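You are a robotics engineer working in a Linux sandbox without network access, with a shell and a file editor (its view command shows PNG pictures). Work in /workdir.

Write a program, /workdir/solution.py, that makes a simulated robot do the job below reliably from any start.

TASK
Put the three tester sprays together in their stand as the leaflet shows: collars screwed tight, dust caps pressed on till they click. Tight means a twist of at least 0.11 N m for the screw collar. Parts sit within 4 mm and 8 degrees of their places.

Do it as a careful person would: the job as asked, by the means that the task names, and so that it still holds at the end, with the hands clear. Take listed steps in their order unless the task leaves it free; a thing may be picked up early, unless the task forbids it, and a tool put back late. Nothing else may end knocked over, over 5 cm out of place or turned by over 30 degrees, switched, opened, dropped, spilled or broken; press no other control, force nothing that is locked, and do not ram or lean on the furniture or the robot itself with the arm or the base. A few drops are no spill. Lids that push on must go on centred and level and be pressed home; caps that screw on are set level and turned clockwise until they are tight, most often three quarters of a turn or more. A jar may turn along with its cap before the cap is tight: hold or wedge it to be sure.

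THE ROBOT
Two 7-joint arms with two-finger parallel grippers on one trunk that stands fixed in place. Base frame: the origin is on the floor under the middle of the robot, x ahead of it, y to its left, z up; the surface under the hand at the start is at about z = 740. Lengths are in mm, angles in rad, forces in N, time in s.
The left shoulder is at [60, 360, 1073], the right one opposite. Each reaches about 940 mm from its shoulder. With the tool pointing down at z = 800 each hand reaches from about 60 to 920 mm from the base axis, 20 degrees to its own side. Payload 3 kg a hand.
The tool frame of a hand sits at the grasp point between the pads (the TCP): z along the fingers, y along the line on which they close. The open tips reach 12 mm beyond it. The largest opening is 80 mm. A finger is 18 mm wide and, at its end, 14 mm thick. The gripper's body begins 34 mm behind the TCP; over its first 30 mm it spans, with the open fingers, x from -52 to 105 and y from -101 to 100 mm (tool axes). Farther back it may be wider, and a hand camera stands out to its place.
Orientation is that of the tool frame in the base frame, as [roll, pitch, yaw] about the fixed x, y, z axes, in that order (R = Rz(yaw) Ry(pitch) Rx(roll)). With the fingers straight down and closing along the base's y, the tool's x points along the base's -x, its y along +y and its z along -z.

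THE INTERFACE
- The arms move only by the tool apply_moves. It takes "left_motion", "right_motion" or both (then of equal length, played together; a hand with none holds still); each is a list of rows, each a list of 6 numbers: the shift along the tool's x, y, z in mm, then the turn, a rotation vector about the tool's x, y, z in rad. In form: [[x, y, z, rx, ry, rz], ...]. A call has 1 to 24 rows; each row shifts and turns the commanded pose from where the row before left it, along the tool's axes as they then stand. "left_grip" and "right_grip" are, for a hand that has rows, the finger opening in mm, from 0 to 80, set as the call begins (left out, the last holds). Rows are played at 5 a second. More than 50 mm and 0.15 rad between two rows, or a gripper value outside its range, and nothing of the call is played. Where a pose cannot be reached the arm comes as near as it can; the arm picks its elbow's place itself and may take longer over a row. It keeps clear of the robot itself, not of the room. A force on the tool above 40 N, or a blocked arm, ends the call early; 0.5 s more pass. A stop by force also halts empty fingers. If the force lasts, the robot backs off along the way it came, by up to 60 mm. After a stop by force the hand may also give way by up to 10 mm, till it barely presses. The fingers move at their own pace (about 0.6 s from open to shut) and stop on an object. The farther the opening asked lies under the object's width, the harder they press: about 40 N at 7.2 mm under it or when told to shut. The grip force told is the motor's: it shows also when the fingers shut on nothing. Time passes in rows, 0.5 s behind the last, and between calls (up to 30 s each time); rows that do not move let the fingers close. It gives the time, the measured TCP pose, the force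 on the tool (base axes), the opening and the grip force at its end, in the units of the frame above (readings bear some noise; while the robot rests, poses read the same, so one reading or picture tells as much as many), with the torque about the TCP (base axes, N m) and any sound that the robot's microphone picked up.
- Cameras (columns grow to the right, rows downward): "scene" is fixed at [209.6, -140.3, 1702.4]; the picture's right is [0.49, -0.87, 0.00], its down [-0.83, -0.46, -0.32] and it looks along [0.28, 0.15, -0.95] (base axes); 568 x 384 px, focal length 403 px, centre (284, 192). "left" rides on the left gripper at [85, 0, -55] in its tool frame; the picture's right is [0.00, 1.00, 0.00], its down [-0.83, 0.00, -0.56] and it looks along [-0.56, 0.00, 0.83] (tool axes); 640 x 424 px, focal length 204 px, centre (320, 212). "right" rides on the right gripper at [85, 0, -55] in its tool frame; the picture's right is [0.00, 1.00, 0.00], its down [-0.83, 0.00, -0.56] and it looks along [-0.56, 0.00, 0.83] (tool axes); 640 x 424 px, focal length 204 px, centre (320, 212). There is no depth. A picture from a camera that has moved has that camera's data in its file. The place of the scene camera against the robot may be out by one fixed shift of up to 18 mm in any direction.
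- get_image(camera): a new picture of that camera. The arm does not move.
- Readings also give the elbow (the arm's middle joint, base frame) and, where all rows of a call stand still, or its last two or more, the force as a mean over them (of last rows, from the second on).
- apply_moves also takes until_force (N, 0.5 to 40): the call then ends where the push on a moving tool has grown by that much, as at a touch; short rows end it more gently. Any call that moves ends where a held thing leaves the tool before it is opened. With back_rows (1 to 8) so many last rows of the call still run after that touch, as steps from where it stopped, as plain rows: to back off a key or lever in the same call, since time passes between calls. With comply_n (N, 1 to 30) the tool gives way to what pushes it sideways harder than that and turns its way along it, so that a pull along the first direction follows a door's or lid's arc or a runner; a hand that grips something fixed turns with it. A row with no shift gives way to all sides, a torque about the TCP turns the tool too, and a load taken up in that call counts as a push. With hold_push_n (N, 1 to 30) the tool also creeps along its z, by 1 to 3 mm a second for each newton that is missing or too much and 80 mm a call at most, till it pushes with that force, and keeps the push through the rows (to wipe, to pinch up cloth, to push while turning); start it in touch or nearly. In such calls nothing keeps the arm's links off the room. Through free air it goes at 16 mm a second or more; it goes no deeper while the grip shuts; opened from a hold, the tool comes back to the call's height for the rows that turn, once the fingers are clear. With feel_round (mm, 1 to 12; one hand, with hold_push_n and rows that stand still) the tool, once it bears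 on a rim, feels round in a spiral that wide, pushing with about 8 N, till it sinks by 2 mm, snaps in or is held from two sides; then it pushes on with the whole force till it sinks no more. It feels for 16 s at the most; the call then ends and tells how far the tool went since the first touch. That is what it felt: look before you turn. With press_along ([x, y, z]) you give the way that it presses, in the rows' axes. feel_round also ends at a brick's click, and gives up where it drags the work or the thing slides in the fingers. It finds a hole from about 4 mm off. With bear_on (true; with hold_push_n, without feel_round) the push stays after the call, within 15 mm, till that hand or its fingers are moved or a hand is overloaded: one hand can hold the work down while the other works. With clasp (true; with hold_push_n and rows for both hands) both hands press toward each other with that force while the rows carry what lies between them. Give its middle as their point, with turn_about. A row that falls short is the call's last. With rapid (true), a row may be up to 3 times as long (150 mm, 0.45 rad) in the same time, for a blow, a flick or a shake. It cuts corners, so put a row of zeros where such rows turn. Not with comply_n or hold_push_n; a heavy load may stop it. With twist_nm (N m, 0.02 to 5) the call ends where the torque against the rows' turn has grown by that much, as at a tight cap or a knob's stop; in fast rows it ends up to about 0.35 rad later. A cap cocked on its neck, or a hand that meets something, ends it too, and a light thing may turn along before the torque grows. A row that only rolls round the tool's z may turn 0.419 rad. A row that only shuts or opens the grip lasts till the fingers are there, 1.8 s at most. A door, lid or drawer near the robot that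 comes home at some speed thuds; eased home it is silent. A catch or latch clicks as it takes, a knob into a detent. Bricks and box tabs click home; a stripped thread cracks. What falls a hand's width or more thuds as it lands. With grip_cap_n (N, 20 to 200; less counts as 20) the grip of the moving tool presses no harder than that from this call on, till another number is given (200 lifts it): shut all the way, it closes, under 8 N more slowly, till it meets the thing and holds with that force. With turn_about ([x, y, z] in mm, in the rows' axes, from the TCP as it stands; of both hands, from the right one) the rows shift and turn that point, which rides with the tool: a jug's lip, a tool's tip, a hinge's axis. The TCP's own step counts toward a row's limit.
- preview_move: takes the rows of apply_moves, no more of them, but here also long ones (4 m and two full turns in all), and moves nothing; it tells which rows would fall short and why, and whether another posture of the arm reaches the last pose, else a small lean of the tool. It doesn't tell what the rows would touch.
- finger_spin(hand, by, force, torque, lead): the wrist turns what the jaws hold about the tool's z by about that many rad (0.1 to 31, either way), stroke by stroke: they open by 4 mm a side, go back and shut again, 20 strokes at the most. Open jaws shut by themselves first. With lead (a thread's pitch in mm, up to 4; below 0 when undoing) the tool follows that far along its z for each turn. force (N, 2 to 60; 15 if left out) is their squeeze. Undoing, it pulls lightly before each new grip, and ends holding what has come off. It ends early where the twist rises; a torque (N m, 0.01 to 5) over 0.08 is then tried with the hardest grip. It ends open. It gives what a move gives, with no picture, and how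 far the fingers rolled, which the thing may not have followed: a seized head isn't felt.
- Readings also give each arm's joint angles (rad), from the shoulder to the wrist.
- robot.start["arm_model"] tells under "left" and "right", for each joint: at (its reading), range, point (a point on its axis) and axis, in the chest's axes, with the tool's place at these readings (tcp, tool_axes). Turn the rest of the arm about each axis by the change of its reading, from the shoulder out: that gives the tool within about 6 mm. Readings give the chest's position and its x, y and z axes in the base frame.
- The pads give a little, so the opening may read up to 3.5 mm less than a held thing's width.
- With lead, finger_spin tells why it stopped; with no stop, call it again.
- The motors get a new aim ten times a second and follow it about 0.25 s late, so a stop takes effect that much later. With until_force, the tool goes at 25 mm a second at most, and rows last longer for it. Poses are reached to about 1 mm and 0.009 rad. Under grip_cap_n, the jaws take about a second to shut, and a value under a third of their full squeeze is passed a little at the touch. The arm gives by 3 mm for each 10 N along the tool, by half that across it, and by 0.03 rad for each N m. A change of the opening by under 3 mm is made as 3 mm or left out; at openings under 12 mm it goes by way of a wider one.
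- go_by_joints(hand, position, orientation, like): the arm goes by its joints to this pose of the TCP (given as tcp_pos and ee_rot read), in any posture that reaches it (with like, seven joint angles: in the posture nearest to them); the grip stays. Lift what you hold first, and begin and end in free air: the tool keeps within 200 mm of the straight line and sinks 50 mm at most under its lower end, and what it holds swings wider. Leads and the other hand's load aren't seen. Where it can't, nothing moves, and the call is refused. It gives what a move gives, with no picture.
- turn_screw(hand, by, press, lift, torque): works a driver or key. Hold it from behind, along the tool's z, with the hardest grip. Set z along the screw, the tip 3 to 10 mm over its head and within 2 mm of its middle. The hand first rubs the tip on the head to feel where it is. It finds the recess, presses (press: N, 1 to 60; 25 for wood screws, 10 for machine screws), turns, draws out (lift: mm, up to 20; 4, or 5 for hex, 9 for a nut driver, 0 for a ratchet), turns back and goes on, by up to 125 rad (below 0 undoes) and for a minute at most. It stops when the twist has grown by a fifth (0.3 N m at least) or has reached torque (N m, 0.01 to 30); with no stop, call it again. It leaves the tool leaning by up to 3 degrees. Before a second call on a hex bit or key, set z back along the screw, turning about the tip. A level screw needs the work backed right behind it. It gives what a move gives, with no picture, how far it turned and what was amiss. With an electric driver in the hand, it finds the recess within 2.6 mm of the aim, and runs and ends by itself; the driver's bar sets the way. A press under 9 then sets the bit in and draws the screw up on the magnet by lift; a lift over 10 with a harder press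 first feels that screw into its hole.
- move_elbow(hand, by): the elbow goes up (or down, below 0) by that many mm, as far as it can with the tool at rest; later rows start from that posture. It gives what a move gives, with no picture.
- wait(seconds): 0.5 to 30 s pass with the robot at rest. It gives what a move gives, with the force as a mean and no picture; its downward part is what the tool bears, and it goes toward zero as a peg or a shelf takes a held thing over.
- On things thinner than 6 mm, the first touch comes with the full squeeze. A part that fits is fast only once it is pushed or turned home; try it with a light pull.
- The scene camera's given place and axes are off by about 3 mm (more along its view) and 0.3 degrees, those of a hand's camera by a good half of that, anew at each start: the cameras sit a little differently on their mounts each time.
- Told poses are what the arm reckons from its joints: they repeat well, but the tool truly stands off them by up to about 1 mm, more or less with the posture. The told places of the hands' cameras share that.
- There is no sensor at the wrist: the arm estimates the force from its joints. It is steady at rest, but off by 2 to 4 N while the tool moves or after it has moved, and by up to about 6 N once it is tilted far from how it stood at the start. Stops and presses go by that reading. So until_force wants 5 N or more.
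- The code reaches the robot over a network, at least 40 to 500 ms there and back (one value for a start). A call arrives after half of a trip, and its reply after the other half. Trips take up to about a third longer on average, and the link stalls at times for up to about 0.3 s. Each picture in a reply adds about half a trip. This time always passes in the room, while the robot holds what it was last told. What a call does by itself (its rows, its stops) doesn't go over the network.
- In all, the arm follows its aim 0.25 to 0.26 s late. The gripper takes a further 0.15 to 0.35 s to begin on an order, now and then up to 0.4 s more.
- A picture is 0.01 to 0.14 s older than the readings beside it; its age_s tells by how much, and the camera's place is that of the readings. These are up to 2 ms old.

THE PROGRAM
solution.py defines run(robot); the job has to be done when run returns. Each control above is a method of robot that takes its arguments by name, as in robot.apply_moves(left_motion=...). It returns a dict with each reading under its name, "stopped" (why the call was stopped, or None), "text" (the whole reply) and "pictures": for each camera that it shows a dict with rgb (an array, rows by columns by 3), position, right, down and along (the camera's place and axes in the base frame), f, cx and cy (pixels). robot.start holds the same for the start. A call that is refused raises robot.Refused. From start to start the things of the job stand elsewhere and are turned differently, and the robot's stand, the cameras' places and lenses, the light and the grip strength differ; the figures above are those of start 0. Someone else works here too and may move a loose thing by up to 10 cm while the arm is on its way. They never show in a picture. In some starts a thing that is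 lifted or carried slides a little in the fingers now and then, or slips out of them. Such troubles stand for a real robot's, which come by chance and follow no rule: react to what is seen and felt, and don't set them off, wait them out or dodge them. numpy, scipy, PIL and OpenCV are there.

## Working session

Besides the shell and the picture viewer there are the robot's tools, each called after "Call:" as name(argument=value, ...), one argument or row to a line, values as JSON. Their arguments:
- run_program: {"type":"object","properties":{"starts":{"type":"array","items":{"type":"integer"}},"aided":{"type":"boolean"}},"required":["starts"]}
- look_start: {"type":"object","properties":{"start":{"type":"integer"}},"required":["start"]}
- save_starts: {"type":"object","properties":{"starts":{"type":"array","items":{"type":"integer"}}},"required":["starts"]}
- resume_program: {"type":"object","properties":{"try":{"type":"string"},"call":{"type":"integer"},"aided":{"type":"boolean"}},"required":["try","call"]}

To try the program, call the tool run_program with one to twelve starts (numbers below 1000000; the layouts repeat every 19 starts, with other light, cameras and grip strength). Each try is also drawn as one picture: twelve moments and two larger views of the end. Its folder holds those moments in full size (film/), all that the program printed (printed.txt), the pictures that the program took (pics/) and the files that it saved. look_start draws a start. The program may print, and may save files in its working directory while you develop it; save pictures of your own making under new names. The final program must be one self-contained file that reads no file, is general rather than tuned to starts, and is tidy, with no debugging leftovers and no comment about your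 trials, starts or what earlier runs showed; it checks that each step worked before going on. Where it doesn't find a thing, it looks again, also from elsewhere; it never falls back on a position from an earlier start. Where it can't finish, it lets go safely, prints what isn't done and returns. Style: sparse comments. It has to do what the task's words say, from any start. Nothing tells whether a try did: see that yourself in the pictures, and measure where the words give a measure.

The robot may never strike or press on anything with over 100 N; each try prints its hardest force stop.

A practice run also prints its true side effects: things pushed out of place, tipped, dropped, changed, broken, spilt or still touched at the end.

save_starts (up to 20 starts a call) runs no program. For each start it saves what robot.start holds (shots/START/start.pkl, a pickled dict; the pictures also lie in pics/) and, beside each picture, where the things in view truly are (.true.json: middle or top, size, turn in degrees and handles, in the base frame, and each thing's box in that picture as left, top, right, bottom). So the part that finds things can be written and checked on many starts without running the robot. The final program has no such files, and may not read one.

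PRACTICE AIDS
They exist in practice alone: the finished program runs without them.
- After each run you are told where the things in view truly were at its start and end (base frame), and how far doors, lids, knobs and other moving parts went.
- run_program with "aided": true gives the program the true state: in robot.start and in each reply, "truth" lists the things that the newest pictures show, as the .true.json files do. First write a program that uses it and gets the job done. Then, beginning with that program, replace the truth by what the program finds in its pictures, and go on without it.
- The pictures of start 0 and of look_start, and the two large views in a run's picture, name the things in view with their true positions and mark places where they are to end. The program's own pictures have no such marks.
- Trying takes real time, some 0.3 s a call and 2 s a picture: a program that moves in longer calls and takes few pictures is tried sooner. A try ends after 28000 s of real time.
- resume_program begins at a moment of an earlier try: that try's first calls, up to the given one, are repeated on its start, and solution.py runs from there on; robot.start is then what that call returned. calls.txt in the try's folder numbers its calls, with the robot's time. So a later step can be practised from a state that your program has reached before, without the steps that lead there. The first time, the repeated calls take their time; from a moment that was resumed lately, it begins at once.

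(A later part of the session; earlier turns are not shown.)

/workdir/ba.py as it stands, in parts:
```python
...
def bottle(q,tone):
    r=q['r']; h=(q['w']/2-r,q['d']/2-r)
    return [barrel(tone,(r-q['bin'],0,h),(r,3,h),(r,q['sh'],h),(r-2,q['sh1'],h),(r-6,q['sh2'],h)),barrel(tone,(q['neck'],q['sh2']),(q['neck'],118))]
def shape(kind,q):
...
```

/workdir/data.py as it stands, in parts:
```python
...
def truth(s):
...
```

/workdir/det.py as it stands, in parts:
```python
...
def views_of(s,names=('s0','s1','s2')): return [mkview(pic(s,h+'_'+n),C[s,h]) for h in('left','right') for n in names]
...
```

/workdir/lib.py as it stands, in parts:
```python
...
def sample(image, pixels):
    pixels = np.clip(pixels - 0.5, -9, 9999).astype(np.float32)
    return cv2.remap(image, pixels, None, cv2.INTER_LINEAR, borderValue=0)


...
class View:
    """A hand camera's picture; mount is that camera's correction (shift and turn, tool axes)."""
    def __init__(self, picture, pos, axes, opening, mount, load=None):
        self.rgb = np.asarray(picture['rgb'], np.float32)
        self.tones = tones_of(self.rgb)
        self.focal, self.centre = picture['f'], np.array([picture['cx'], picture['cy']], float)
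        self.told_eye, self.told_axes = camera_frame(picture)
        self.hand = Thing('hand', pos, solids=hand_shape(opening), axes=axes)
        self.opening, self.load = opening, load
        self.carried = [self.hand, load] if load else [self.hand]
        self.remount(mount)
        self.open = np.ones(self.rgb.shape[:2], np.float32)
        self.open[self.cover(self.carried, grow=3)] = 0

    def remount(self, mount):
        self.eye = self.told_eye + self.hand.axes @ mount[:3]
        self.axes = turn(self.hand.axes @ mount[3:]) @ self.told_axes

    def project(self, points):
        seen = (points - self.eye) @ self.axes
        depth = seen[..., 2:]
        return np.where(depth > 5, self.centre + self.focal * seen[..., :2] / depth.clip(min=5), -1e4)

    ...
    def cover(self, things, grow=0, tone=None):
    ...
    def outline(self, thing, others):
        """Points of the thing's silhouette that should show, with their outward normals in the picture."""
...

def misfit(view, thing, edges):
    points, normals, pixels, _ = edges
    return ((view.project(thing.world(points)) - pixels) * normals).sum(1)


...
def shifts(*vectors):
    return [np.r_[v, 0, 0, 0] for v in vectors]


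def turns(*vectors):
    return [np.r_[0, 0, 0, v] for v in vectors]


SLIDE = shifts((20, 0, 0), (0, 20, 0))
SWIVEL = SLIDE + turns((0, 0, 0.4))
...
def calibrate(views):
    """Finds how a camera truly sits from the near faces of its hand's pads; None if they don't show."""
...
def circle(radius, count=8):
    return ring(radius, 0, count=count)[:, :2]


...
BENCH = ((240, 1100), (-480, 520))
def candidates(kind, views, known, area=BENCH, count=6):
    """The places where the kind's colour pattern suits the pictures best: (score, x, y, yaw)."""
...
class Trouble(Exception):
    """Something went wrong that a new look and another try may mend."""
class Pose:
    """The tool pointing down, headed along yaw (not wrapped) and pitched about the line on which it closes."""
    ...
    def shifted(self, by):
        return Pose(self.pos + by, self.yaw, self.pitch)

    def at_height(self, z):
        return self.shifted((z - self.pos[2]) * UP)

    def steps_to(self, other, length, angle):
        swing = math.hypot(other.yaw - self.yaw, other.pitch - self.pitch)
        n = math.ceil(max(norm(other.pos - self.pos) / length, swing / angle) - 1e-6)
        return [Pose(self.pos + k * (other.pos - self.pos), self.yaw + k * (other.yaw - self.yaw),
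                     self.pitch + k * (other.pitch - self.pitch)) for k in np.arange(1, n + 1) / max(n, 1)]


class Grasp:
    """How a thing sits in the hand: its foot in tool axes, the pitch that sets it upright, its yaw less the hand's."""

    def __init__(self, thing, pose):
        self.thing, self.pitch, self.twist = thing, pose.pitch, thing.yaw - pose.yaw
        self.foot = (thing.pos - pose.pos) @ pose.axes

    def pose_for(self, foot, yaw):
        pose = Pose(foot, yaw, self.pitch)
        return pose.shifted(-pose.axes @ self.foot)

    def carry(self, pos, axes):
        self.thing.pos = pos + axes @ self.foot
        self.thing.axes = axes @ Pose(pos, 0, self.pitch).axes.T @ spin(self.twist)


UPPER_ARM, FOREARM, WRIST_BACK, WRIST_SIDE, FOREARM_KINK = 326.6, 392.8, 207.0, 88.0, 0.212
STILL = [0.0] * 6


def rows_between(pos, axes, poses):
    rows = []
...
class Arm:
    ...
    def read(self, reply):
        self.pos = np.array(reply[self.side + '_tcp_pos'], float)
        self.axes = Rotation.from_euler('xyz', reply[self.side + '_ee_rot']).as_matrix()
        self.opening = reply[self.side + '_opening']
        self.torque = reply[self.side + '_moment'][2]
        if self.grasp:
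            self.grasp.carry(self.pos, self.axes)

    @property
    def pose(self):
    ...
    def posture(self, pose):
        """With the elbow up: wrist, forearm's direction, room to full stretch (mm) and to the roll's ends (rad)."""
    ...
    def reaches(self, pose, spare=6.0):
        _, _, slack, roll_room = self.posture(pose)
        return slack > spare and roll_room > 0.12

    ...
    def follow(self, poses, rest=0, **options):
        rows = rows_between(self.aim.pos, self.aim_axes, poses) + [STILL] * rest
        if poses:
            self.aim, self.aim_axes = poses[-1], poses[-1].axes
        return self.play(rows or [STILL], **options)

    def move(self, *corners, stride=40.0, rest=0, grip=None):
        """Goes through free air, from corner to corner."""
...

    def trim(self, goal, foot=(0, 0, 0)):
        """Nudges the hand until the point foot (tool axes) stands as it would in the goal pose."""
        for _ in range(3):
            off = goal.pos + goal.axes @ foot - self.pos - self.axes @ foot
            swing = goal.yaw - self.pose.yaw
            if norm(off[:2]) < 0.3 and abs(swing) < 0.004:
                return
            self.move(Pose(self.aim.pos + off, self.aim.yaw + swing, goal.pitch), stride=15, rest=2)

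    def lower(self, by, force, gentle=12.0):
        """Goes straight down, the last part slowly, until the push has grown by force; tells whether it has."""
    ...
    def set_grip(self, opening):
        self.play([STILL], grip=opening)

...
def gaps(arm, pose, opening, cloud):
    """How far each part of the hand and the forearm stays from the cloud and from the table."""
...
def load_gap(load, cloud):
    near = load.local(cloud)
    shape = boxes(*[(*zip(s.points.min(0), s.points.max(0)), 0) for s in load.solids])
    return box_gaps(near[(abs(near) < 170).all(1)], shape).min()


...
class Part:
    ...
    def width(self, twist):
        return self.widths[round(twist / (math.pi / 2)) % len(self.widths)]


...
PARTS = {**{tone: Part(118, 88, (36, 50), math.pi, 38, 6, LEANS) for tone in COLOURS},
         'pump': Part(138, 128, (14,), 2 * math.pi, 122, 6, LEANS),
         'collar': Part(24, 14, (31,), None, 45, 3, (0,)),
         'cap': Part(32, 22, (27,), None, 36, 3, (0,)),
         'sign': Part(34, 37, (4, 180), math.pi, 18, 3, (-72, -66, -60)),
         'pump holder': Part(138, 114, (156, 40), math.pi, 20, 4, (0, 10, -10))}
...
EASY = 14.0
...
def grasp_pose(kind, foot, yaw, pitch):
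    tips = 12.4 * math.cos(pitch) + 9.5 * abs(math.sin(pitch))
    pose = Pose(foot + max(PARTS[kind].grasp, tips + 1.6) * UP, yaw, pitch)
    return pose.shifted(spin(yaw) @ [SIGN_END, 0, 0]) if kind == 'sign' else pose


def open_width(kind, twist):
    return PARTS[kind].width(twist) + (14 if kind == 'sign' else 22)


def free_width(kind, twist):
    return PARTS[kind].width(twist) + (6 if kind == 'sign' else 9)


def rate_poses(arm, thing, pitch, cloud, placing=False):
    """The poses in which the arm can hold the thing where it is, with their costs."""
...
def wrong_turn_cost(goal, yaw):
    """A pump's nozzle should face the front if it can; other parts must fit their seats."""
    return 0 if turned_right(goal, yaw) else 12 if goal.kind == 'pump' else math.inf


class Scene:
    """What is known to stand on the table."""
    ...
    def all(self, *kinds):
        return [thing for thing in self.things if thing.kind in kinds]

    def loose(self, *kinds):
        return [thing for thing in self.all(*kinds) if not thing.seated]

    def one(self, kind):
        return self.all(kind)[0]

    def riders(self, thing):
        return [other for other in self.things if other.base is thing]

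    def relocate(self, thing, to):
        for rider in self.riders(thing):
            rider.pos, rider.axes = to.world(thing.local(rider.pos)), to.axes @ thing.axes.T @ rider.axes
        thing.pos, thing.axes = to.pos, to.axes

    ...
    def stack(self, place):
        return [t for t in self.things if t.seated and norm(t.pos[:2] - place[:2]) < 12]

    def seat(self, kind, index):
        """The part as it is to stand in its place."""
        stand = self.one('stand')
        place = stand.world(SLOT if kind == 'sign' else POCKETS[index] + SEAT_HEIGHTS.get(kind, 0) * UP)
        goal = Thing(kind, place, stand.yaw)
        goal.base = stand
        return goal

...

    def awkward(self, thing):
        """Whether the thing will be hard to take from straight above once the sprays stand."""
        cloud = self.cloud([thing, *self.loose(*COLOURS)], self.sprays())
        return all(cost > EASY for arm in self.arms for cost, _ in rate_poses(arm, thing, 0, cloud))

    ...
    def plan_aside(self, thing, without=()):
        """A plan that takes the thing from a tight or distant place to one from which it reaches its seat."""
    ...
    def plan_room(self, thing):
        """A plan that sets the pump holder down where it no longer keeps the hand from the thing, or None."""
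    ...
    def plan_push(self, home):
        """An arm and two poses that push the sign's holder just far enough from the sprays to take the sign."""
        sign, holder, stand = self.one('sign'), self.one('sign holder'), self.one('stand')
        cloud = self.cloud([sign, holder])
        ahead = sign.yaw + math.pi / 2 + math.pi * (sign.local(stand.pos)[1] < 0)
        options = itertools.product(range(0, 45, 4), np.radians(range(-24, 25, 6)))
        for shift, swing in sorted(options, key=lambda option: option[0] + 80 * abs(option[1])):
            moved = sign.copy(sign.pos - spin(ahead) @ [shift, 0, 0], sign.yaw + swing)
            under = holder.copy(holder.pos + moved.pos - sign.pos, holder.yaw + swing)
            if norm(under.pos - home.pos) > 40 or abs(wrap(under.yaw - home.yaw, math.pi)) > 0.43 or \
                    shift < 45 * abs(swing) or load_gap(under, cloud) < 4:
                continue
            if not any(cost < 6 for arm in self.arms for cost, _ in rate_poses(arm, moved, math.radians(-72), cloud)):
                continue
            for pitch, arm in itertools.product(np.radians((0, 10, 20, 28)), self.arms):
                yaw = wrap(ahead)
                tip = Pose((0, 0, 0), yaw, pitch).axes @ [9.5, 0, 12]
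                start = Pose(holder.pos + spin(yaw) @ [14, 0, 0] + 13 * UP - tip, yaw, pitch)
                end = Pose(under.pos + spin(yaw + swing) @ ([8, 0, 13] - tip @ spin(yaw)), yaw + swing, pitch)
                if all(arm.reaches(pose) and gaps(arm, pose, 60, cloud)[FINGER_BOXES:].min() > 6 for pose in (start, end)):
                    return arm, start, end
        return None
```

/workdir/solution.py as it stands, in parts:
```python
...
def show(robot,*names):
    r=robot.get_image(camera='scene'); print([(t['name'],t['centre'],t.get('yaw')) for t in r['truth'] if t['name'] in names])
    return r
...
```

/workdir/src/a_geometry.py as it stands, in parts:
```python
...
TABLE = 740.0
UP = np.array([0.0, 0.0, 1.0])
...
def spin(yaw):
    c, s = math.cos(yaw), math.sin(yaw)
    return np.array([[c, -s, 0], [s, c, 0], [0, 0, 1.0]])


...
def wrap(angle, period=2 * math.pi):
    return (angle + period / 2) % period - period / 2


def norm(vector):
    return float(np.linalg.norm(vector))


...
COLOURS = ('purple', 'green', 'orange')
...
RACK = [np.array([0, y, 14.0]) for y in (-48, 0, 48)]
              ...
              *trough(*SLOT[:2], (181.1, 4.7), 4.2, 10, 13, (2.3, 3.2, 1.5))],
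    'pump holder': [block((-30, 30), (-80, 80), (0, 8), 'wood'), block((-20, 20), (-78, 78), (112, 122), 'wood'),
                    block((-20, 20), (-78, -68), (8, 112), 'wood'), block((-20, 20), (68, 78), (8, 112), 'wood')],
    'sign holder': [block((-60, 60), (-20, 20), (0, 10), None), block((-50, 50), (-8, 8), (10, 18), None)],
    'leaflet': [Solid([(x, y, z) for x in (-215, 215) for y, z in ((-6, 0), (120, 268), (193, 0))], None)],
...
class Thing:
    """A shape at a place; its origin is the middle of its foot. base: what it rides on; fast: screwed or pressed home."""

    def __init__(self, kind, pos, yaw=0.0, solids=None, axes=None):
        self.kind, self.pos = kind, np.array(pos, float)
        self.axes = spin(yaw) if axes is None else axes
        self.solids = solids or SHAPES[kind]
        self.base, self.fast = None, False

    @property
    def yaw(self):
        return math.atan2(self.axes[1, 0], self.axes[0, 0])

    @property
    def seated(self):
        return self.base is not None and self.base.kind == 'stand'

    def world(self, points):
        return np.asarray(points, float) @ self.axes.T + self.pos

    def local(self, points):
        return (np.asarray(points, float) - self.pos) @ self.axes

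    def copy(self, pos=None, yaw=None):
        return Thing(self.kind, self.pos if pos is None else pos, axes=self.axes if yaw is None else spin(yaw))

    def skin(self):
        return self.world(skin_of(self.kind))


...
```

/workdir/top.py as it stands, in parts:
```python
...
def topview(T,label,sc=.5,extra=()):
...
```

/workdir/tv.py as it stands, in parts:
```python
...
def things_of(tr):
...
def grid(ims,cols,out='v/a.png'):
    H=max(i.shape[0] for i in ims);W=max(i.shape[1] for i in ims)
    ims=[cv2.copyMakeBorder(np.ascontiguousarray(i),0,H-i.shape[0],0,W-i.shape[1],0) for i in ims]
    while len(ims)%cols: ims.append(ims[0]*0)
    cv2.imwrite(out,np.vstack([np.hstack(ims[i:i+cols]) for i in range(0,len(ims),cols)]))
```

```bash
cd /workdir; export OMP_NUM_THREADS=1; python3 - <<'E'
p='/workdir/src/e_plan.py'; s=open(p).read()
s=s.replace("""            if not any(cost < 6 for arm in self.arms for cost, _ in rate_poses(arm, moved, math.radians(-72), cloud)):
                continue
""","""            plan = self.plan(moved, self.seat('sign', 0), (-72,), [sign, holder])
            if not plan or plan.cost > 17:
                continue
""")
s=s.replace('''    def awkward(self, thing):''','''    def plan_place(self, arm, goal):
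        """The best yaw at which the arm can bring what it holds to the goal, or None."""
        grasp = arm.grasp
        cloud = self.cloud([grasp.thing, *self.riders(grasp.thing), *self.stack(goal.pos)])
        rated = [(cost + wrong_turn_cost(goal, pose.yaw + grasp.twist) + 0.3 * abs(pose.yaw - arm.aim.yaw), pose.yaw)
                 for cost, pose in rate_poses(arm, goal, grasp.pitch, cloud, placing=True)]
        cost, yaw = min(rated, default=(math.inf, None))
        return yaw if cost < math.inf else None

    def free_turn(self, arm, pose, opening):
        """The widest span of yaws about the pose through which the hand can turn: (lowest, highest)."""
        cloud = self.cloud(self.stack(pose.pos))
        cloud = cloud[np.linalg.norm(cloud - pose.pos, axis=1) < 300]
        ends = []
        for step in (-0.1, 0.1):
            turned = Pose(pose.pos, pose.yaw + step)
            while arm.posture(turned)[3] > 0.25 and gaps(arm, turned, opening, cloud).min() > 3:
                turned = Pose(pose.pos, turned.yaw + step)
            ends.append(turned.yaw - step)
        return ends

    def awkward(self, thing):''')
open(p,'w').write(s)

p='/workdir/src/d_arm.py'; s=open(p).read()
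a=s.index('class Grasp:'); b=s.index('UPPER_ARM,')
s=s[:a]+'''class Grasp:
    """How a thing sits in the hand: its foot in tool axes, the pitch that sets it upright, its yaw less the hand's."""

    def __init__(self, thing, pos, axes):
        self.thing, self.foot = thing, (thing.pos - pos) @ axes
        inside = axes.T @ thing.axes
        self.pitch = math.atan2(-inside[0, 2], -inside[2, 2])
        level = Pose(pos, 0, self.pitch).axes @ inside
        self.twist = math.atan2(level[1, 0], level[0, 0])
        self.bias = np.zeros(3)

    def pose_for(self, foot, yaw):
        pose = Pose(foot, yaw, self.pitch)
        return pose.shifted(-pose.axes @ self.foot)

    def load_at(self, pos, axes):
        inside = Pose(pos, 0, self.pitch).axes.T @ spin(self.twist)
        return Thing(self.thing.kind, pos + axes @ self.foot, axes=axes @ inside)


'''+s[b:]
s=s.replace('''        if self.grasp:
            self.grasp.carry(self.pos, self.axes)

    @property''','''
    @property''')
s=s.replace('''        if self.grasp:
            self.grasp.carry(self.pos, self.axes)
        load = self.grasp and self.grasp.thing.copy()
''','''        load = self.grasp and self.grasp.load_at(self.pos, self.axes)
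''')
open(p,'w').write(s)

p='/workdir/src/b_vision.py'; s=open(p).read()
s=s.replace('''

def misfit(''','''
    def presence(self, thing, others):
        """How many of the thing's outline points should show, and the share of them with its colour inside."""
        votes = [sample(self.tones[tone], (self.project(thing.world(points)) - 2.5 * normals)[None])[0]
                 for tone, points, normals in self.outline(thing, others)]
        votes = np.concatenate(votes or [[]])
        return len(votes), votes.sum() / max(len(votes), 1)


def misfit(''')
open(p,'w').write(s)

p='/workdir/src/c_search.py'; s=open(p).read()
s+='''

def moves_of(kind):
    return SLIDE if kind in ('cap', 'collar', 'pump') else SWIVEL


def search(kind, count, views, known, area=BENCH):
    """Up to count things of the kind that the pictures show, besides those known."""
    found = []
    for score, x, y, yaw in candidates(kind, views, known, area, count + 2):
        if score < 0.3:
            break
        if kind == 'leaflet':
            found += [(score, Thing(kind, (x, y, TABLE), yaw))] * int(score > 0.5)
            continue
        for start in np.radians((0, 45, 90, 135)) if kind in COLOURS else [yaw]:
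            thing = Thing(kind, (x, y, TABLE + 10 * (kind == 'sign')), start)
            matched, share = fit(thing, views, known, moves_of(kind), (10, 7, 4, 2.5, 2.5))
            if matched > 30 and share > 0.35:
                found.append((score + share, thing))
    best = []
    for _, thing in sorted(found, key=lambda entry: -entry[0]):
        if len(best) < count and all(norm(thing.pos - other.pos) > 24 for other in best):
            best.append(thing)
    return best


def find_clutter(views, known):
    """Points over every place that is neither bare table nor one of the known things."""
    cells = np.stack(np.meshgrid(np.arange(200, 1000, 6.0), np.arange(-480, 620, 6.0), [TABLE], indexing='ij'), -1)[:, :, 0]
    bare = seen = 0
    for view in views:
        clear, pixels = view.open * ~view.cover(known, grow=4), view.project(cells)
        bare, seen = bare + sample(view.tones['table'] * clear, pixels), seen + sample(clear, pixels)
    taken = cv2.morphologyEx(np.uint8((seen > 0.5) & (bare < 0.3 * seen)), cv2.MORPH_OPEN, np.ones((4, 4)))
    return cells[(taken > 0) & (np.indices(taken.shape).sum(0) % 2 == 0)] + 19 * UP
'''
open(p,'w').write(s)
E
cat > src/f_job.py <<'E'


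# ---------------------------------------------------------------- the job

HIGH = TABLE + 305
PITCH = 3.0 / (2 * math.pi)
WANTED = {**dict.fromkeys(COLOURS, 1), 'pump holder': 1, 'stand': 1, 'sign': 1, 'leaflet': 2, 'cap': 3, 'collar': 3}
SUPPORTS = {'pump': COLOURS, 'collar': COLOURS, 'cap': ('collar',)}


class Job:
    def __init__(self, robot):
        self.arms = [Arm(robot, 'right'), Arm(robot, 'left')]
        self.scene = Scene(self.arms)
        self.homes, self.goal, self.blocked = {}, None, None

    # -- getting about

    def held(self):
        return [t for arm in self.arms if arm.grasp for t in (arm.grasp.thing, *self.scene.riders(arm.grasp.thing))]

    def standing(self):
        held = self.held()
        return [thing for thing in self.scene.things if thing not in held]

    def route(self, arm, goal, grip=None):
        """Goes up, across at the lowest height that is clear, and down."""
        cloud = self.scene.cloud(self.held())
        cloud = cloud[cloud[:, 2] > TABLE + 30]
        start, opening = arm.aim, max(arm.opening, grip or 0)

        def clear(pose):
            load = arm.grasp and arm.grasp.load_at(pose.pos, pose.axes)
            return gaps(arm, pose, opening, cloud).min() > 14 and \
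                (not load or load.pos[2] > TABLE + 45 and load_gap(load, cloud) > 9)

        lowest = max(min(start.pos[2], goal.pos[2]), TABLE + 90) if self.scene.things else HIGH
        for height in np.arange(lowest, max(lowest, HIGH + 30) + 1, 12):
            over = [pose.at_height(max(height, pose.pos[2])) for pose in (start, goal)]
            if all(clear(pose) for pose in over[0].steps_to(over[1], 20, 0.2)):
                break
        arm.move(*over, goal, rest=2, grip=grip)

    def park(self, arm):
        if not arm.parked:
            self.route(arm, Pose((330, arm.sign * 580, 1080), arm.sign * 0.5))
            arm.parked = True

    def travel(self, arm, goal, grip=None):
        for other in self.arms:
            if other is not arm:
                self.park(other)
        arm.parked = False
        self.route(arm, goal, grip)

    def look_from(self, arm, pose, grip=None):
        self.travel(arm, pose, grip)
        return arm.look()

    # -- looking

    def look_around(self, lookouts):
        views = []
        for arm in sorted(self.arms, key=lambda arm: arm.parked):
            taken = [self.look_from(arm, Pose((x, arm.sign * y, HIGH), arm.sign * yaw), None if arm.grasp else 80)
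                     for x, y, yaw in lookouts]
            if not arm.mount.any() and not arm.grasp:
                mount = calibrate(taken)
                arm.mount = arm.mount if mount is None else mount
                for view in taken:
                    view.remount(arm.mount)
            views += taken
        return views

    def survey(self):
        """Finds everything; looks again from other places for what doesn't show."""
        views = []
        for lookouts in (((400, 170, 0), (660, 170, 0), (560, 0, -1.05)), ((640, 300, -0.9), (720, 60, 0), (480, 20, 0.7))):
            views += self.look_around(lookouts)
            missing = self.take_stock(views)
            if not missing:
                self.scene.clutter = find_clutter(views, self.standing())
                return
        raise Trouble('not found: ' + ', '.join(missing))

    def take_stock(self, views):
        scene, missing = self.scene, []
        for kind, count in WANTED.items():
            lost = [thing for thing in self.standing() if thing.kind == kind and kind != 'leaflet'
                    and not thing.seated and not self.measure(thing, views)]
            count -= len(scene.all(kind)) - len(lost)
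            if count:
                known = [thing for thing in self.standing() if thing not in lost and thing.base not in lost]
                found = search(kind, count, views, known, ((650, 1100), (-300, 800)) if kind == 'leaflet' else BENCH)
                missing += [kind] * (count - len(found)) * (kind != 'leaflet')
                for old, new in itertools.zip_longest(lost, found):
                    if old and new:
                        self.shift(old, new)
                    elif new:
                        self.add(new)
        return missing

    def add(self, thing):
        scene = self.scene
        scene.things.append(thing)
        if thing.kind == 'pump holder':
            thing.axes = spin(wrap(thing.yaw + math.pi / 2, math.pi) - math.pi / 2)
            for place in RACK:
                scene.things.append(Thing('pump', thing.world(place), thing.yaw))
                scene.things[-1].base = thing
        if thing.kind == 'sign':
            thing.base = Thing('sign holder', thing.pos - 10 * UP, thing.yaw)
            scene.things.append(thing.base)
            self.homes['sign holder'] = thing.base.copy()

    def shift(self, thing, to):
        """Notes that the thing, with all that rides on it, stands elsewhere."""
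        if thing.kind in ('pump holder', 'sign'):
            to = to.copy(yaw=thing.yaw + wrap(to.yaw - thing.yaw, math.pi))
        if thing.kind == 'sign' and thing.base and not thing.seated:
            self.scene.relocate(thing.base, to.copy(to.pos - 10 * UP))
        self.scene.relocate(thing, to)

    def measure(self, thing, views):
        """Refines where the thing stands; tells whether the pictures show it there."""
        trial = thing.copy()
        others = [other for other in self.standing() if other is not thing]
        matched, share = fit(trial, views, others, moves_of(thing.kind) + shifts(0.7 * UP))
        if matched < 20 or share < 0.4 or norm(trial.pos - thing.pos) > 14:
            return False
        self.shift(thing, trial.copy([*trial.pos[:2], thing.pos[2]], trial.yaw))
        return True

    def sight(self, thing, views):
        if not self.measure(thing, views):
            raise Trouble(f'the {thing.kind} is not where it was')

    def review(self, view):
        """Checks that the loose things near the hand still stand where they were seen."""
        things = self.standing()
        for thing in things:
            if not thing.base and norm(thing.pos - view.hand.pos) < 330:
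                shown, share = view.presence(thing, things)
                if shown > 30 and share < 0.25:
                    raise Trouble(f'the {thing.kind} has moved')

    def seen_in_hand(self, arm, view):
        """How the picture shows the load to sit: its foot's x and z in the tool, and its pitch."""
        load, (x, y, z) = view.load.copy(), view.hand.axes.T
        carried, view.carried = view.carried, [view.hand]
        matched, share = fit(load, [view], [], shifts(3 * x, 4 * z) + turns(0.03 * y), about=load.local(view.hand.pos))
        view.carried = carried
        seen = Grasp(load, view.hand.pos, view.hand.axes)
        return np.array([seen.foot[0], seen.foot[2], seen.pitch])

    def check_grasp(self, arm, view):
        grasp = arm.grasp
        if abs(arm.opening - PARTS[grasp.thing.kind].width(grasp.twist)) > 4:
            raise Trouble(f'the {grasp.thing.kind} has left the hand')
        x, z, pitch = self.seen_in_hand(arm, view) - grasp.bias

    # -- handling

    def hover(self, arm, pose, least):
        """The pose raised by least, and by up to 45 mm more as far as the arm reaches."""
        raised = [pose.shifted((least + more) * UP) for more in (45, 30, 15)]
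        return next((high for high in raised if arm.reaches(high, 15)), raised[-1])

    def pick(self, plan):
        arm, thing, part = plan.arm, plan.thing, PARTS[plan.thing.kind]
        twist = plan.pick.yaw - thing.yaw
        clearance = part.height - part.grasp + 21

        def pose():
            yaw = plan.pick.yaw + (wrap(thing.yaw + twist - plan.pick.yaw) if part.symmetry == math.pi else 0)
            return grasp_pose(thing.kind, thing.pos, yaw, plan.pick.pitch)

        views = [self.look_from(arm, self.hover(arm, pose(), clearance), open_width(thing.kind, twist))]
        self.sight(thing, views)
        self.review(views[0])
        arm.move(pose().shifted(clearance * UP), stride=20, rest=2)
        views.append(arm.look())
        self.sight(thing, views)
        arm.trim(pose().shifted(clearance * UP))
        if arm.lower(arm.pos[2] - pose().pos[2], 8, gentle=0):
            raise Trouble(f'the hand touched something on its way down to the {thing.kind}')
        arm.move(rest=1)
        views.append(arm.look())
        self.sight(thing, views)
        arm.trim(pose())
        arm.set_grip(0)
        if abs(arm.opening - part.width(twist)) > 4:
            raise Trouble(f'the fingers missed the {thing.kind}')
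        view = arm.look()
        grasp = arm.grasp = Grasp(thing, arm.pos, arm.axes)
        grasp.foot[1] = 0
        if part.symmetry == math.pi:
            grasp.twist = wrap(twist)
        view.carry(grasp.load_at(arm.pos, arm.axes))
        grasp.bias = self.seen_in_hand(arm, view) - [grasp.foot[0], grasp.foot[2], grasp.pitch]
        self.goal, thing.base = plan.goal, None
        arm.move(arm.aim.shifted((part.stroke if thing.kind == 'pump' else 30) * UP), stride=15)

    def supports(self, goal):
        if not goal.seated:
            return []
        under = [t for t in self.scene.stack(goal.pos) if t.kind in SUPPORTS.get(goal.kind, ())]
        return under or [self.scene.one('stand')]

    def place(self, arm):
        """Brings what the arm holds to its goal and sets it down."""
        grasp, scene = arm.grasp, self.scene
        thing, part = grasp.thing, PARTS[grasp.thing.kind]
        goal = self.goal = scene.seat(thing.kind, self.goal.index) if self.goal.seated else self.goal
        yaw = scene.plan_place(arm, goal)
        if yaw is None:
            raise Trouble(f'there is no room to set the {thing.kind} down')
        support = self.supports(goal)
        stroke = part.stroke if goal.seated else 12
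        anchor = support[0] if support else goal
        offset, twist = anchor.local(goal.pos), yaw - anchor.yaw

        def pose(rise=0.0, lead=(0, 0, 0)):
            heading = yaw + (wrap(anchor.yaw + twist - yaw) if anchor.kind == 'stand' else 0)
            return grasp.pose_for(anchor.world(offset * ([1, 1, 1] if anchor.kind == 'stand' else UP) + lead) + rise * UP, heading)

        lead = (0, -25, 0) if thing.kind == 'sign' else (0, 0, 0)
        views = [self.look_from(arm, self.hover(arm, pose(lead=lead), stroke))]
        for other in support:
            self.sight(other, views)
        self.review(views[0])
        self.check_grasp(arm, views[0])
        arm.move(pose(stroke, lead), stride=20, rest=2)
        views.append(arm.look())
        self.check_grasp(arm, views[1])
        for other in support:
            self.sight(other, views)
        arm.trim(pose(stroke), grasp.foot)
        touched = arm.lower(arm.pos[2] - pose().pos[2] + part.play + 2, 6, gentle=part.play + 12)
        arm.move(rest=1)
        over = arm.pos[2] - pose().pos[2]
        if not touched or abs(over) > part.play:
            raise Trouble(f'the {thing.kind} did not reach its place')
        if thing.kind == 'collar' and goal.seated:
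            self.screw(arm)
        self.let_go(arm, pose().pos + pose().axes @ grasp.foot)
        thing.base = goal.base

    def let_go(self, arm, foot):
        grasp, part = arm.grasp, PARTS[arm.grasp.thing.kind]
        thing = grasp.thing
        self.scene.relocate(thing, thing.copy(foot, arm.pose.yaw + grasp.twist))
        arm.grasp = None
        arm.set_grip(free_width(thing.kind, grasp.twist))
        arm.move(arm.aim.shifted((part.height - part.grasp + 24) * UP), stride=15, rest=2)

    def screw(self, arm):
        """Turns the held collar clockwise, stroke by stroke, until it is tight."""
        grasp, turned = arm.grasp, 0.0
        start = arm.pose
        axis = grasp.load_at(start.pos, start.axes).pos + 0.8 * UP
        low, high = self.scene.free_turn(arm, start.shifted(-6 * UP), 44)
        while turned < 19:
            yaw, poses, total = arm.aim.yaw, [], turned
            while yaw > low:
                step = min(0.14 if total < 11.2 else 0.05, yaw - low)
                yaw, total = yaw - step, total + step
                poses.append(grasp.pose_for(axis - PITCH * total * UP, yaw))
            before = arm.aim.yaw
            stopped = arm.follow(poses, twist_nm=0.3)
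            arm.move(rest=2)
            turned += before - arm.pose.yaw
            wound = arm.torque
            arm.set_grip(44)
            if stopped and abs(wound - arm.torque) > 0.2:
                arm.set_grip(0)
                arm.move(Pose(arm.aim.pos + 0.5 * UP, arm.aim.yaw + 0.11), rest=1)
                grasp.thing.fast = True
                return
            arm.roll(high)
            arm.trim(grasp.pose_for(axis - PITCH * turned * UP, high), grasp.foot)
            arm.set_grip(0)
        raise Trouble('the collar does not get tight')

    def press(self, arm, cap):
        """Presses the cap on with the shut fingertips until it clicks."""
        above = Pose(cap.pos + 52 * UP, arm.aim.yaw)
        arm.move(above, stride=15, rest=2, grip=0)
        arm.set_grip(0)
        arm.trim(above)
        for force in (18, 28):
            arm.lower(24, force, gentle=24)
            cap.fast = 'snap' in arm.heard or 'click' in arm.heard
            arm.move(above, stride=10, rest=1)
            if cap.fast:
                return
        raise Trouble('the cap did not click')

    def carry(self, plan):
        self.pick(plan)
        self.place(plan.arm)
        if plan.thing.kind == 'cap' and plan.goal.seated:
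            self.press(plan.arm, plan.thing)

    def push_sign(self):
        push = self.scene.plan_push(self.homes['sign holder'])
        if not push:
            return False
        arm, start, end = push
        sign = self.scene.one('sign')
        views = [self.look_from(arm, start.shifted(70 * UP), 60)]
        self.sight(sign, views)
        if arm.lower(70, 8, gentle=20):
            raise Trouble('the hand touched something behind the sign')
        arm.follow(start.steps_to(end, 3, 0.04), until_force=10)
        arm.move(arm.aim.shifted(spin(end.yaw) @ [4, 0, 0]), rest=1)
        arm.move(arm.aim.shifted(70 * UP), stride=20, rest=2)
        self.shift(sign, sign.copy(sign.pos + end.pos - start.pos + spin(start.yaw) @ [6, 0, 0], sign.yaw + end.yaw - start.yaw))
        self.sight(sign, [arm.look()])
        return True

    # -- what comes next

    def free(self, thing):
        """Moves the thing to an easy place, or first the pump holder out of its way; tells whether it could."""
        scene = self.scene
        plan = scene.plan_aside(thing)
        if (not plan or plan.cost > 1.5 * EASY) and 'pump holder' not in self.homes:
            room = scene.plan_room(thing)
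            if room:
                self.homes['pump holder'], self.blocked = room.thing.copy(), thing
                plan = room
        if plan:
            self.carry(plan)
        return bool(plan)

    def next_parts(self):
        """The parts that the leaflet calls for now, each with its seat."""
        scene = self.scene
        bottles = sorted(scene.loose(*COLOURS), key=lambda bottle: -bottle.pos[0])
        if bottles:
            return [(bottle, scene.seat(bottle.kind, COLOURS.index(bottle.kind))) for bottle in bottles[:1]]
        for kind in ('pump', 'collar', 'cap'):
            seats = [scene.seat(kind, index) for index in range(3)]
            seats = [seat for seat in seats if not any(t.kind == kind for t in scene.stack(seat.pos))]
            if seats:
                return [(thing, seats[0]) for thing in scene.loose(kind)]
        return [(sign, scene.seat('sign', 0)) for sign in scene.loose('sign')]

    def step(self):
        """Does the next thing; tells whether there was any left."""
        scene = self.scene
        for arm in self.arms:
            if arm.grasp:
                self.place(arm)
                return True
        if self.blocked:
            thing, self.blocked = self.blocked, None
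            return self.free(thing) or True
        if 'pump holder' in self.homes:
            plan = scene.plan(scene.one('pump holder'), self.homes['pump holder'])
            if plan:
                self.carry(plan)
                del self.homes['pump holder']
                return True
        if scene.loose(*COLOURS):
            if any(scene.awkward(thing) and self.free(thing) for thing in scene.loose('collar', 'cap')):
                return True
        parts = self.next_parts()
        if not parts:
            return False
        plans = [plan for plan in (scene.plan(thing, seat) for thing, seat in parts) if plan]
        plan = min(plans, key=lambda plan: plan.cost, default=None)
        if not plan or plan.cost > 1.5 * EASY:
            thing = plan.thing if plan else parts[0][0]
            if self.push_sign() if thing.kind == 'sign' else thing.kind != 'pump' and self.free(thing):
                return True
        if not plan:
            raise Trouble(f'no way to take the {parts[0][0].kind} to its place')
        self.carry(plan)
        return True

    def run(self):
        self.survey()
        while self.step():
            pass
        for arm in self.arms:
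            self.park(arm)


def run(robot):
    Job(robot).run()
E
python3 - <<'E'
p='/workdir/src/d_arm.py'; s=open(p).read()
s=s.replace('''    def trim(self''','''    def roll(self, yaw):
        """Turns the upright tool about itself."""
        if self.follow(self.aim.steps_to(Pose(self.aim.pos, yaw), 1, 0.4), rest=2):
            raise Trouble(f'the {self.side} hand was stopped while turning')

    def trim(self''')
open(p,'w').write(s)
p='/workdir/src/b_vision.py'; s=open(p).read()
s=s.replace('''        self.opening, self.load = opening, load
        self.carried = [self.hand, load] if load else [self.hand]
        self.remount(mount)
        self.open = np.ones(self.rgb.shape[:2], np.float32)
        self.open[self.cover(self.carried, grow=3)] = 0
''','''        self.opening = opening
        self.remount(mount)
        self.carry(load)

    def carry(self, load):
        self.load, self.carried = load, [self.hand, load] if load else [self.hand]
        self.open = np.float32(~self.cover(self.carried, grow=3))
''')
open(p,'w').write(s)
p='/workdir/src/e_plan.py'; s=open(p).read()
s=s.replace("        goal.base = stand\n","        goal.base, goal.index = stand, index\n")
open(p,'w').write(s)
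p='/workdir/src/a_geometry.py'; s=open(p).read()
s=s.replace("self.base, self.fast = None, False","self.base, self.index, self.fast = None, None, False")
open(p,'w').write(s)
E
cat > src/z_dev.py <<'E'


# ======== DEV ========
import time as _time, pickle as _pickle, traceback as _tb
_LOG=open('log.txt','w'); _S={'n':0,'t':0.0,'truth':None,'job':None,'t0':_time.time()}
def log(*a):
    f=lambda x: str(np.round(x,1).tolist()).replace(',','') if isinstance(x,np.ndarray) else f'{x:.2f}' if isinstance(x,float) else str(x)
    _LOG.write(f"#{_S['n']} {_S['t']:.0f}s "+' '.join(map(f,a))+'\n'); _LOG.flush()
_KIND={'tester stand':'stand','mist pump':'pump','tester sign':'sign','screw collar':'collar','dust cap':'cap','pump holder':'pump holder'}
def _true(thing):
    best=None
    for t in _S['truth'] or []:
        k=_KIND.get(t['name']) or ('spray bottle' in t['name'] and t['name'].split()[0])
        if k==thing.kind:
            mid=thing.world([0,0,t['size'][2]/2]); d=np.array(t['centre'])-mid
            if best is None or norm(d)<norm(best[0]): best=(d,t)
    if not best: return ''
    return f"TRUE{np.round(best[0],1).tolist()} dyaw {math.degrees(wrap(math.radians(best[1]['yaw'])-thing.yaw,math.pi)):.1f} tilt {best[1].get('tilt')}".replace(',','')
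class _Robot:
    def __init__(s,r): s.r=r; s.start=r.start; s.Refused=r.Refused
    def __getattr__(s,name):
        def call(**k):
            r=getattr(s.r,name)(**k); _S['n']+=1; _S['t']=r.get('time',_S['t'])
            if name=='get_image': _S['truth']=r.get('truth')
            else:
                h='left' if 'left_motion' in k or k.get('hand')=='left' else 'right'
                o={a:b for a,b in k.items() if 'motion' not in a}
                ex=[l for l in r['text'].split('\n') if not l.startswith(('time','left','chest','right','truth','stops so'))]
                if o or ex: log('   ',h[0],len(k.get(h+'_motion',[])),o,np.array(r[h+'_tcp_pos']),'yaw %.3f'%r[h+'_ee_rot'][2],'F',np.array(r[h+'_contact_force']),'Mz',r[h+'_moment'][2],'op',r[h+'_opening'],' | '.join(ex)[:230])
            return r
        return call
_look=Arm.look
def look(self):
    v=_look(self); v.n=_S['n']; j=_S['job']
    _pickle.dump(dict(pic=dict(position=v.told_eye,right=v.told_axes[:,0],down=v.told_axes[:,1],along=v.told_axes[:,2],f=v.focal,cx=v.centre[0],cy=v.centre[1]),side=self.side,pos=self.pos,axes=self.axes,opening=self.opening,mount=self.mount,load=v.load and (v.load.kind,v.load.pos,v.load.axes),things=[(t.kind,t.pos,t.axes) for t in j.standing()],truth=_S['truth']),open(f'look{v.n:03d}.pkl','wb'))
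    return v
Arm.look=look
_fit=fit
def fit(*a,**k):
    r=_fit(*a,**k); _S['fit']=r; return r
_measure=Job.measure
def measure(self,thing,views,*a,**k):
    p,y=thing.pos.copy(),thing.yaw; r=_measure(self,thing,views,*a,**k)
    log('  measure',thing.kind,len(views),r,'n',_S['fit'][0],'share',_S['fit'][1],'moved',(thing.pos-p)[:2],'%.1f'%math.degrees(wrap(thing.yaw-y)),'at',thing.pos,_true(thing)); return r
Job.measure=measure
_pres=View.presence
def presence(self,thing,others):
    r=_pres(self,thing,others)
    if r[0]>30 and r[1]<0.55: log('  presence',thing.kind,thing.pos,r[0],float(r[1]))
    return r
View.presence=presence
_sih=Job.seen_in_hand
def seen_in_hand(self,arm,view):
    r=_sih(self,arm,view); g=arm.grasp; d=r-g.bias-[g.foot[0],g.foot[2],g.pitch]
    log('  inhand',g.thing.kind,'n',_S['fit'][0],'share',_S['fit'][1],'dx dz ddeg',d*[1,1,57.3],_true(view.load)); return r
Job.seen_in_hand=seen_in_hand
def _trace(name,desc=lambda *a:''):
    f=getattr(Job,name)
    def g(self,*a,**k):
        log(name.upper(),desc(*a),'real %.0f'%(_time.time()-_S['t0']))
        try: return f(self,*a,**k)
        except Trouble as t: log('TROUBLE in',name,t); raise
    setattr(Job,name,g)
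_trace('survey'); _trace('place',lambda a:a.grasp.thing.kind); _trace('screw'); _trace('press'); _trace('push_sign')
_trace('pick',lambda p:f"{p.thing.kind} {p.arm.side} cost {p.cost:.0f} at {p.thing.pos.round()} yaw {math.degrees(p.pick.yaw):.0f} pitch {math.degrees(p.pick.pitch):.0f} to {p.goal.pos.round()} {'seat' if p.goal.seated else 'spot'}")
def run(robot):
    job=_S['job']=Job(_Robot(robot))
    try: job.run()
    except Exception: log(_tb.format_exc()); print(_tb.format_exc()[-400:])
    log('END real %.0f'%(_time.time()-_S['t0']))
E
cat > build.sh <<'E'
#!/bin/sh
cd /workdir; cat src/[a-y]_*.py > lib.py
if [ "$1" = final ]; then cp lib.py solution.py; else cat lib.py src/z_dev.py > solution.py; fi
E
./build.sh; cat > t2.py <<'E'
from det import *
from top import topview
class R: pass
ims=[]
for s in map(int,sys.argv[1:]):
    r=R(); r.start=pickle.load(open(f'shots/{s}/start.pkl','rb')); j=Job(r); vs=views_of(s); t0=time.time()
    m=j.take_stock(vs); t1=time.time(); cl=find_clutter(vs,j.standing()); T=things_of(truth(s))
    e=[]
    for t in j.scene.things:
        c=[x for x in T if x.kind==t.kind and t.kind not in('leaflet','sign holder')]
        if c:
            x=min(c,key=lambda x:norm(x.pos-t.pos)); d=norm(x.pos-t.pos); a=abs(math.degrees(wrap(x.yaw-t.yaw,2*math.pi if t.kind in('stand','pump holder') else math.pi)))*(t.kind not in('cap','collar','pump'))
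            if d>2 or a>2: e.append(f'{t.kind} {d:.1f} {a:.0f}')
    print(s,m,len(j.scene.things),e,round(t1-t0,1),round(time.time()-t1,1),flush=True)
    im=topview(j.scene.things,s)
    for p in cl: cv2.circle(im,(int((500-p[1])*.5),int((1020-p[0])*.5)),1,(0,0,255),-1)
    ims.append(im)
grid(ims,4,f'v/a{sys.argv[1]}.png')
E
python3 t2.py 0 1 2 3 4 5 6 7 8 9 > o1 & python3 t2.py 10 11 12 13 14 15 16 17 18 > o2; wait; cat o1 o2
```

```text
0 [] 18 ['green 0.9 3', 'orange 0.3 2'] 4.2 0.0
1 [] 18 ['purple 1.8 3', 'pump 2.0 0', 'cap 3.0 0', 'collar 2.2 0'] 5.1 0.0
2 [] 18 ['green 1.1 2', 'orange 0.8 4', 'pump 2.2 0'] 3.7 0.0
3 [] 18 [] 4.6 0.0
4 [] 18 ['purple 0.4 2', 'orange 0.4 9'] 3.6 0.0
5 [] 18 ['green 0.6 4'] 3.9 0.0
6 [] 18 [] 5.0 0.0
7 [] 18 ['green 2.5 2', 'orange 2.3 1'] 6.5 0.0
8 [] 18 ['orange 1.6 4'] 3.8 0.0
9 [] 18 [] 4.3 0.0
10 [] 18 ['green 1.6 3'] 4.0 0.0
11 [] 18 ['orange 1.0 2', 'pump 2.1 0'] 4.0 0.0
12 [] 18 ['purple 3.3 11', 'green 1.8 3', 'orange 3.6 5', 'pump holder 2.3 0', 'pump 2.3 0', 'cap 2.1 0', 'collar 4.9 0'] 3.7 0.0
13 [] 18 ['green 1.3 3', 'orange 1.2 5', 'pump 2.3 0'] 3.9 0.0
14 [] 18 ['orange 1.3 2'] 4.9 0.0
15 [] 18 ['orange 0.9 2'] 4.3 0.0
16 [] 18 ['purple 1.1 2'] 4.0 0.0
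17 [] 18 ['purple 1.7 5'] 5.7 0.0
18 [] 18 ['purple 1.2 5', 'green 1.3 3'] 3.8 0.0
```

View /workdir/v/a0.png

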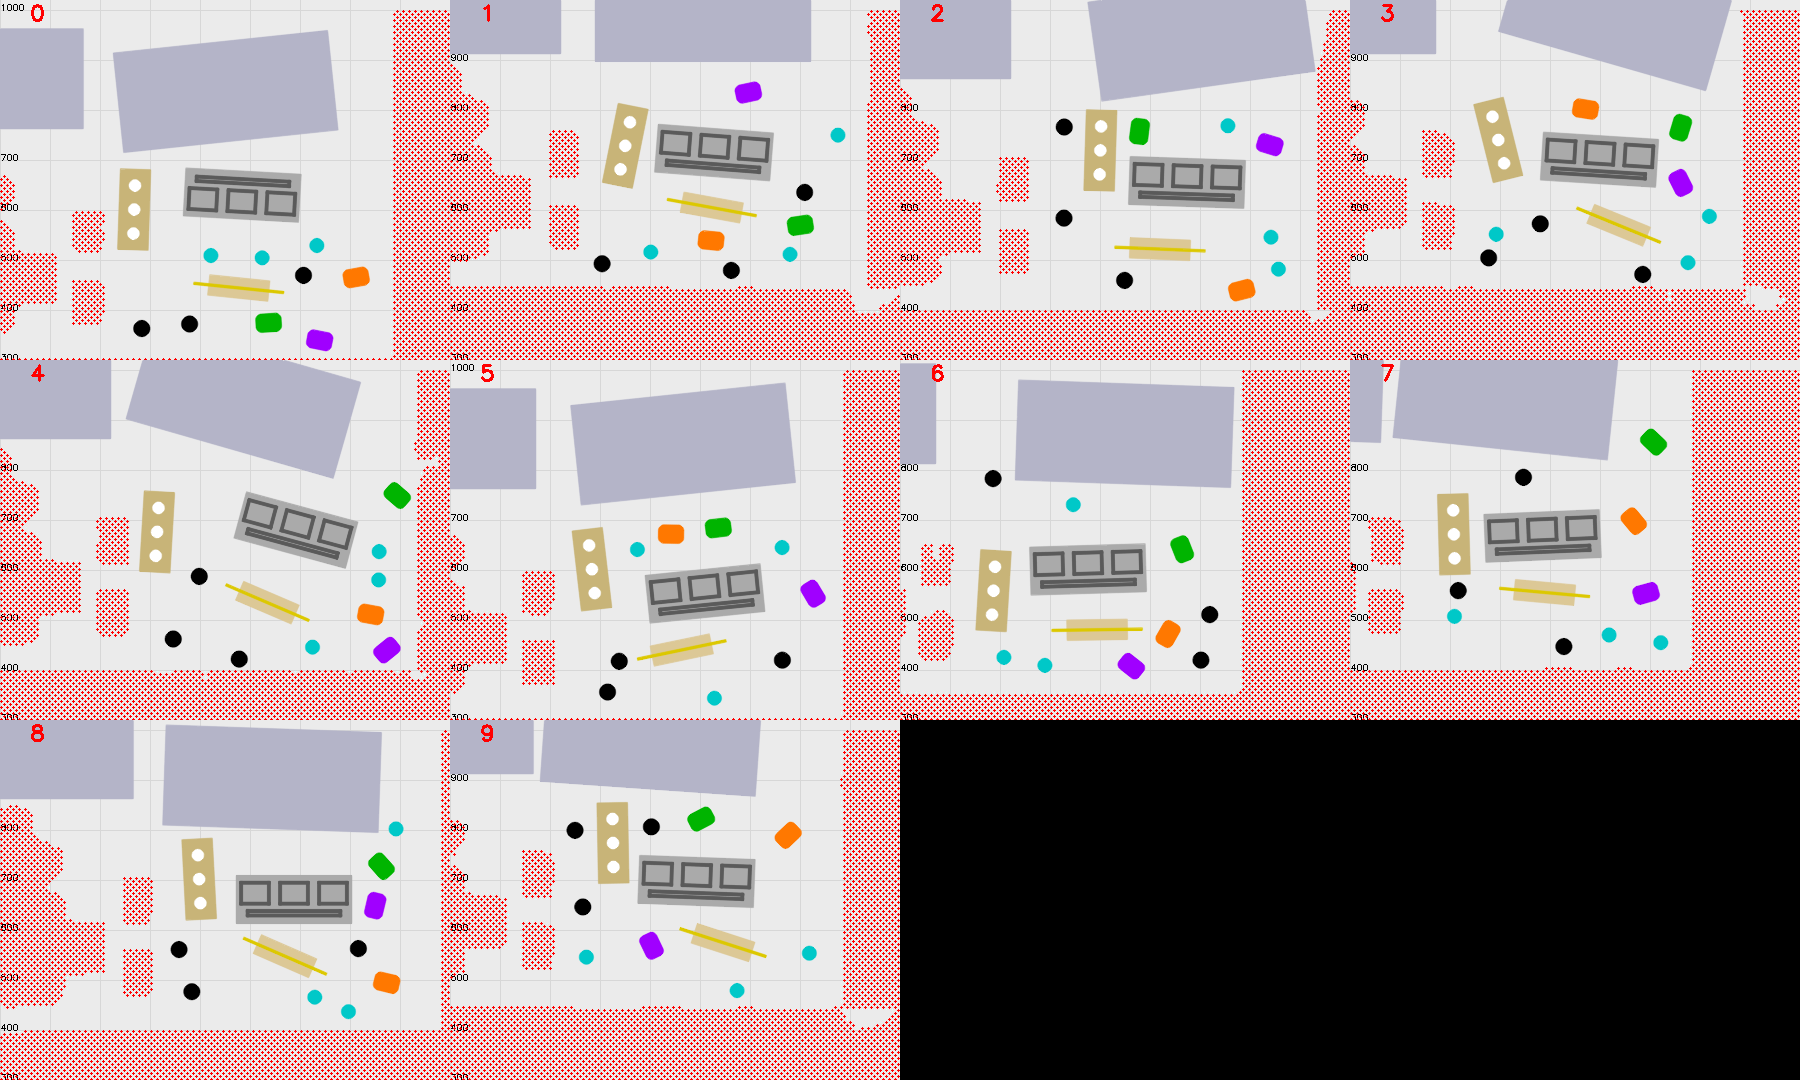

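```bash
cd /workdir; python3 - <<'E'
p='/workdir/src/c_search.py'; s=open(p).read()
s=s.replace('''    return cells[(taken > 0) & (np.indices(taken.shape).sum(0) % 2 == 0)] + 19 * UP
''','''    _, patches, sizes, _ = cv2.connectedComponentsWithStats(taken)
    cells[..., 2] += np.where(sizes[patches, cv2.CC_STAT_AREA] > 1000, -3, 19)
    return cells[(taken > 0) & (np.indices(taken.shape).sum(0) % 2 == 0)]
''').replace('''"""Points over every place that is neither bare table nor one of the known things."""''','''"""Points on all that is neither bare table nor known: small patches are low things, wide ones flat or floor."""''')
open(p,'w').write(s)
E
./build.sh
```

```text
(no output)
```

Call:
run_program(
  starts=[0],
  aided=true,
)

```text
start 0: the program ran to its end; ended at 334 s after 199 calls; force stops 0; side effects: ts collar0 is still touched; picture: runs/017_start0/film.png
truly, at the start (base frame, mm): tester stand middle [631.0, 16.0, 758.0], turned 87.0 degrees; purple spray bottle middle [341.0, -138.0, 799.0], turned 78.0 degrees; mist pump middle [553.0, 233.0, 823.0], turned -91.0 degrees; green spray bottle middle [376.0, -37.0, 799.0], turned -89.0 degrees; mist pump middle [601.0, 232.0, 823.0], turned -91.0 degrees; orange spray bottle middle [466.0, -211.0, 799.0], turned 98.0 degrees; mist pump middle [649.0, 231.0, 823.0], turned -91.0 degrees; tester sign middle [446.0, 23.0, 767.0], turned -96.0 degrees; screw collar middle [373.0, 122.0, 752.0], turned -48.0 degrees; dust cap middle [506.0, -23.0, 756.0], turned 160.0 degrees; screw collar middle [364.0, 218.0, 752.0], turned 85.0 degrees; dust cap middle [531.0, -133.0, 756.0], turned 21.0 degrees; screw collar middle [471.0, -107.0, 752.0], turned -121.0 degrees;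 dust cap middle [510.0, 79.0, 756.0], turned 140.0 degrees; pump holder middle [601.0, 232.0, 801.0], turned -91.0 degrees; cistern blocks carton middle [549.0, 315.0, 749.0], turned -90.0 degrees
truly, at the end (base frame, mm): tester stand middle [631.0, 16.0, 758.0], turned 87.0 degrees; purple spray bottle middle [614.0, -60.0, 809.0], turned 87.0 degrees; mist pump middle [615.0, -60.0, 829.0], turned 87.0 degrees; green spray bottle middle [618.0, 18.0, 809.0], turned -92.0 degrees; mist pump middle [625.0, 97.0, 829.0], turned 87.0 degrees; orange spray bottle middle [623.0, 95.0, 809.0], turned 87.0 degrees; mist pump middle [618.0, 17.0, 829.0], turned 88.0 degrees; tester sign middle [446.0, 23.0, 767.0], turned -96.0 degrees; screw collar middle [615.0, -60.0, 880.0], turned -41.0 degrees; dust cap middle [506.0, -23.0, 756.0], turned 160.0 degrees; screw collar middle [364.0, 218.0, 752.0], turned 85.0 degrees; dust cap middle [531.0, -133.0, 756.0], turned 21.0 degrees; screw collar middle [471.0, -107.0, 752.0], turned -121.0 degrees; dust cap middle [510.0, 79.0, 756.0], turned 140.0 degrees; sign holder middle [446.0, 23.0, 749.0], turned -6.0 degrees; tester spray leaflet middle [840.0, 43.0, 873.0], turned -84.0 degrees
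truly, parts that move: green mailer front wall turns from 90 (shut) to 0 (open) degrees: 0 at the start, 0 to 0 on the way, 0 at the end; green mailer right front ear turns from 90 (shut) to 0 (open) degrees: -0 at the start, -0 to -0 on the way, -0 at the end
 step
    self.carry(plan)
    ~~~~~~~~~~^^^^^^
  File "solution.py", line 1270, in carry
    self.place(plan.arm)
    ~~~~~~~~~~^^^^^^^^^^
  File "solution.py", line 1422, in g
    try: return f(self,*a,**k)
                ~^^^^^^^^^^^^^
  File "solution.py", line 1212, in place
    raise Trouble(f'the {thing.kind} did not reach its place')
<run_path>.Trouble: the collar did not reach its place
```

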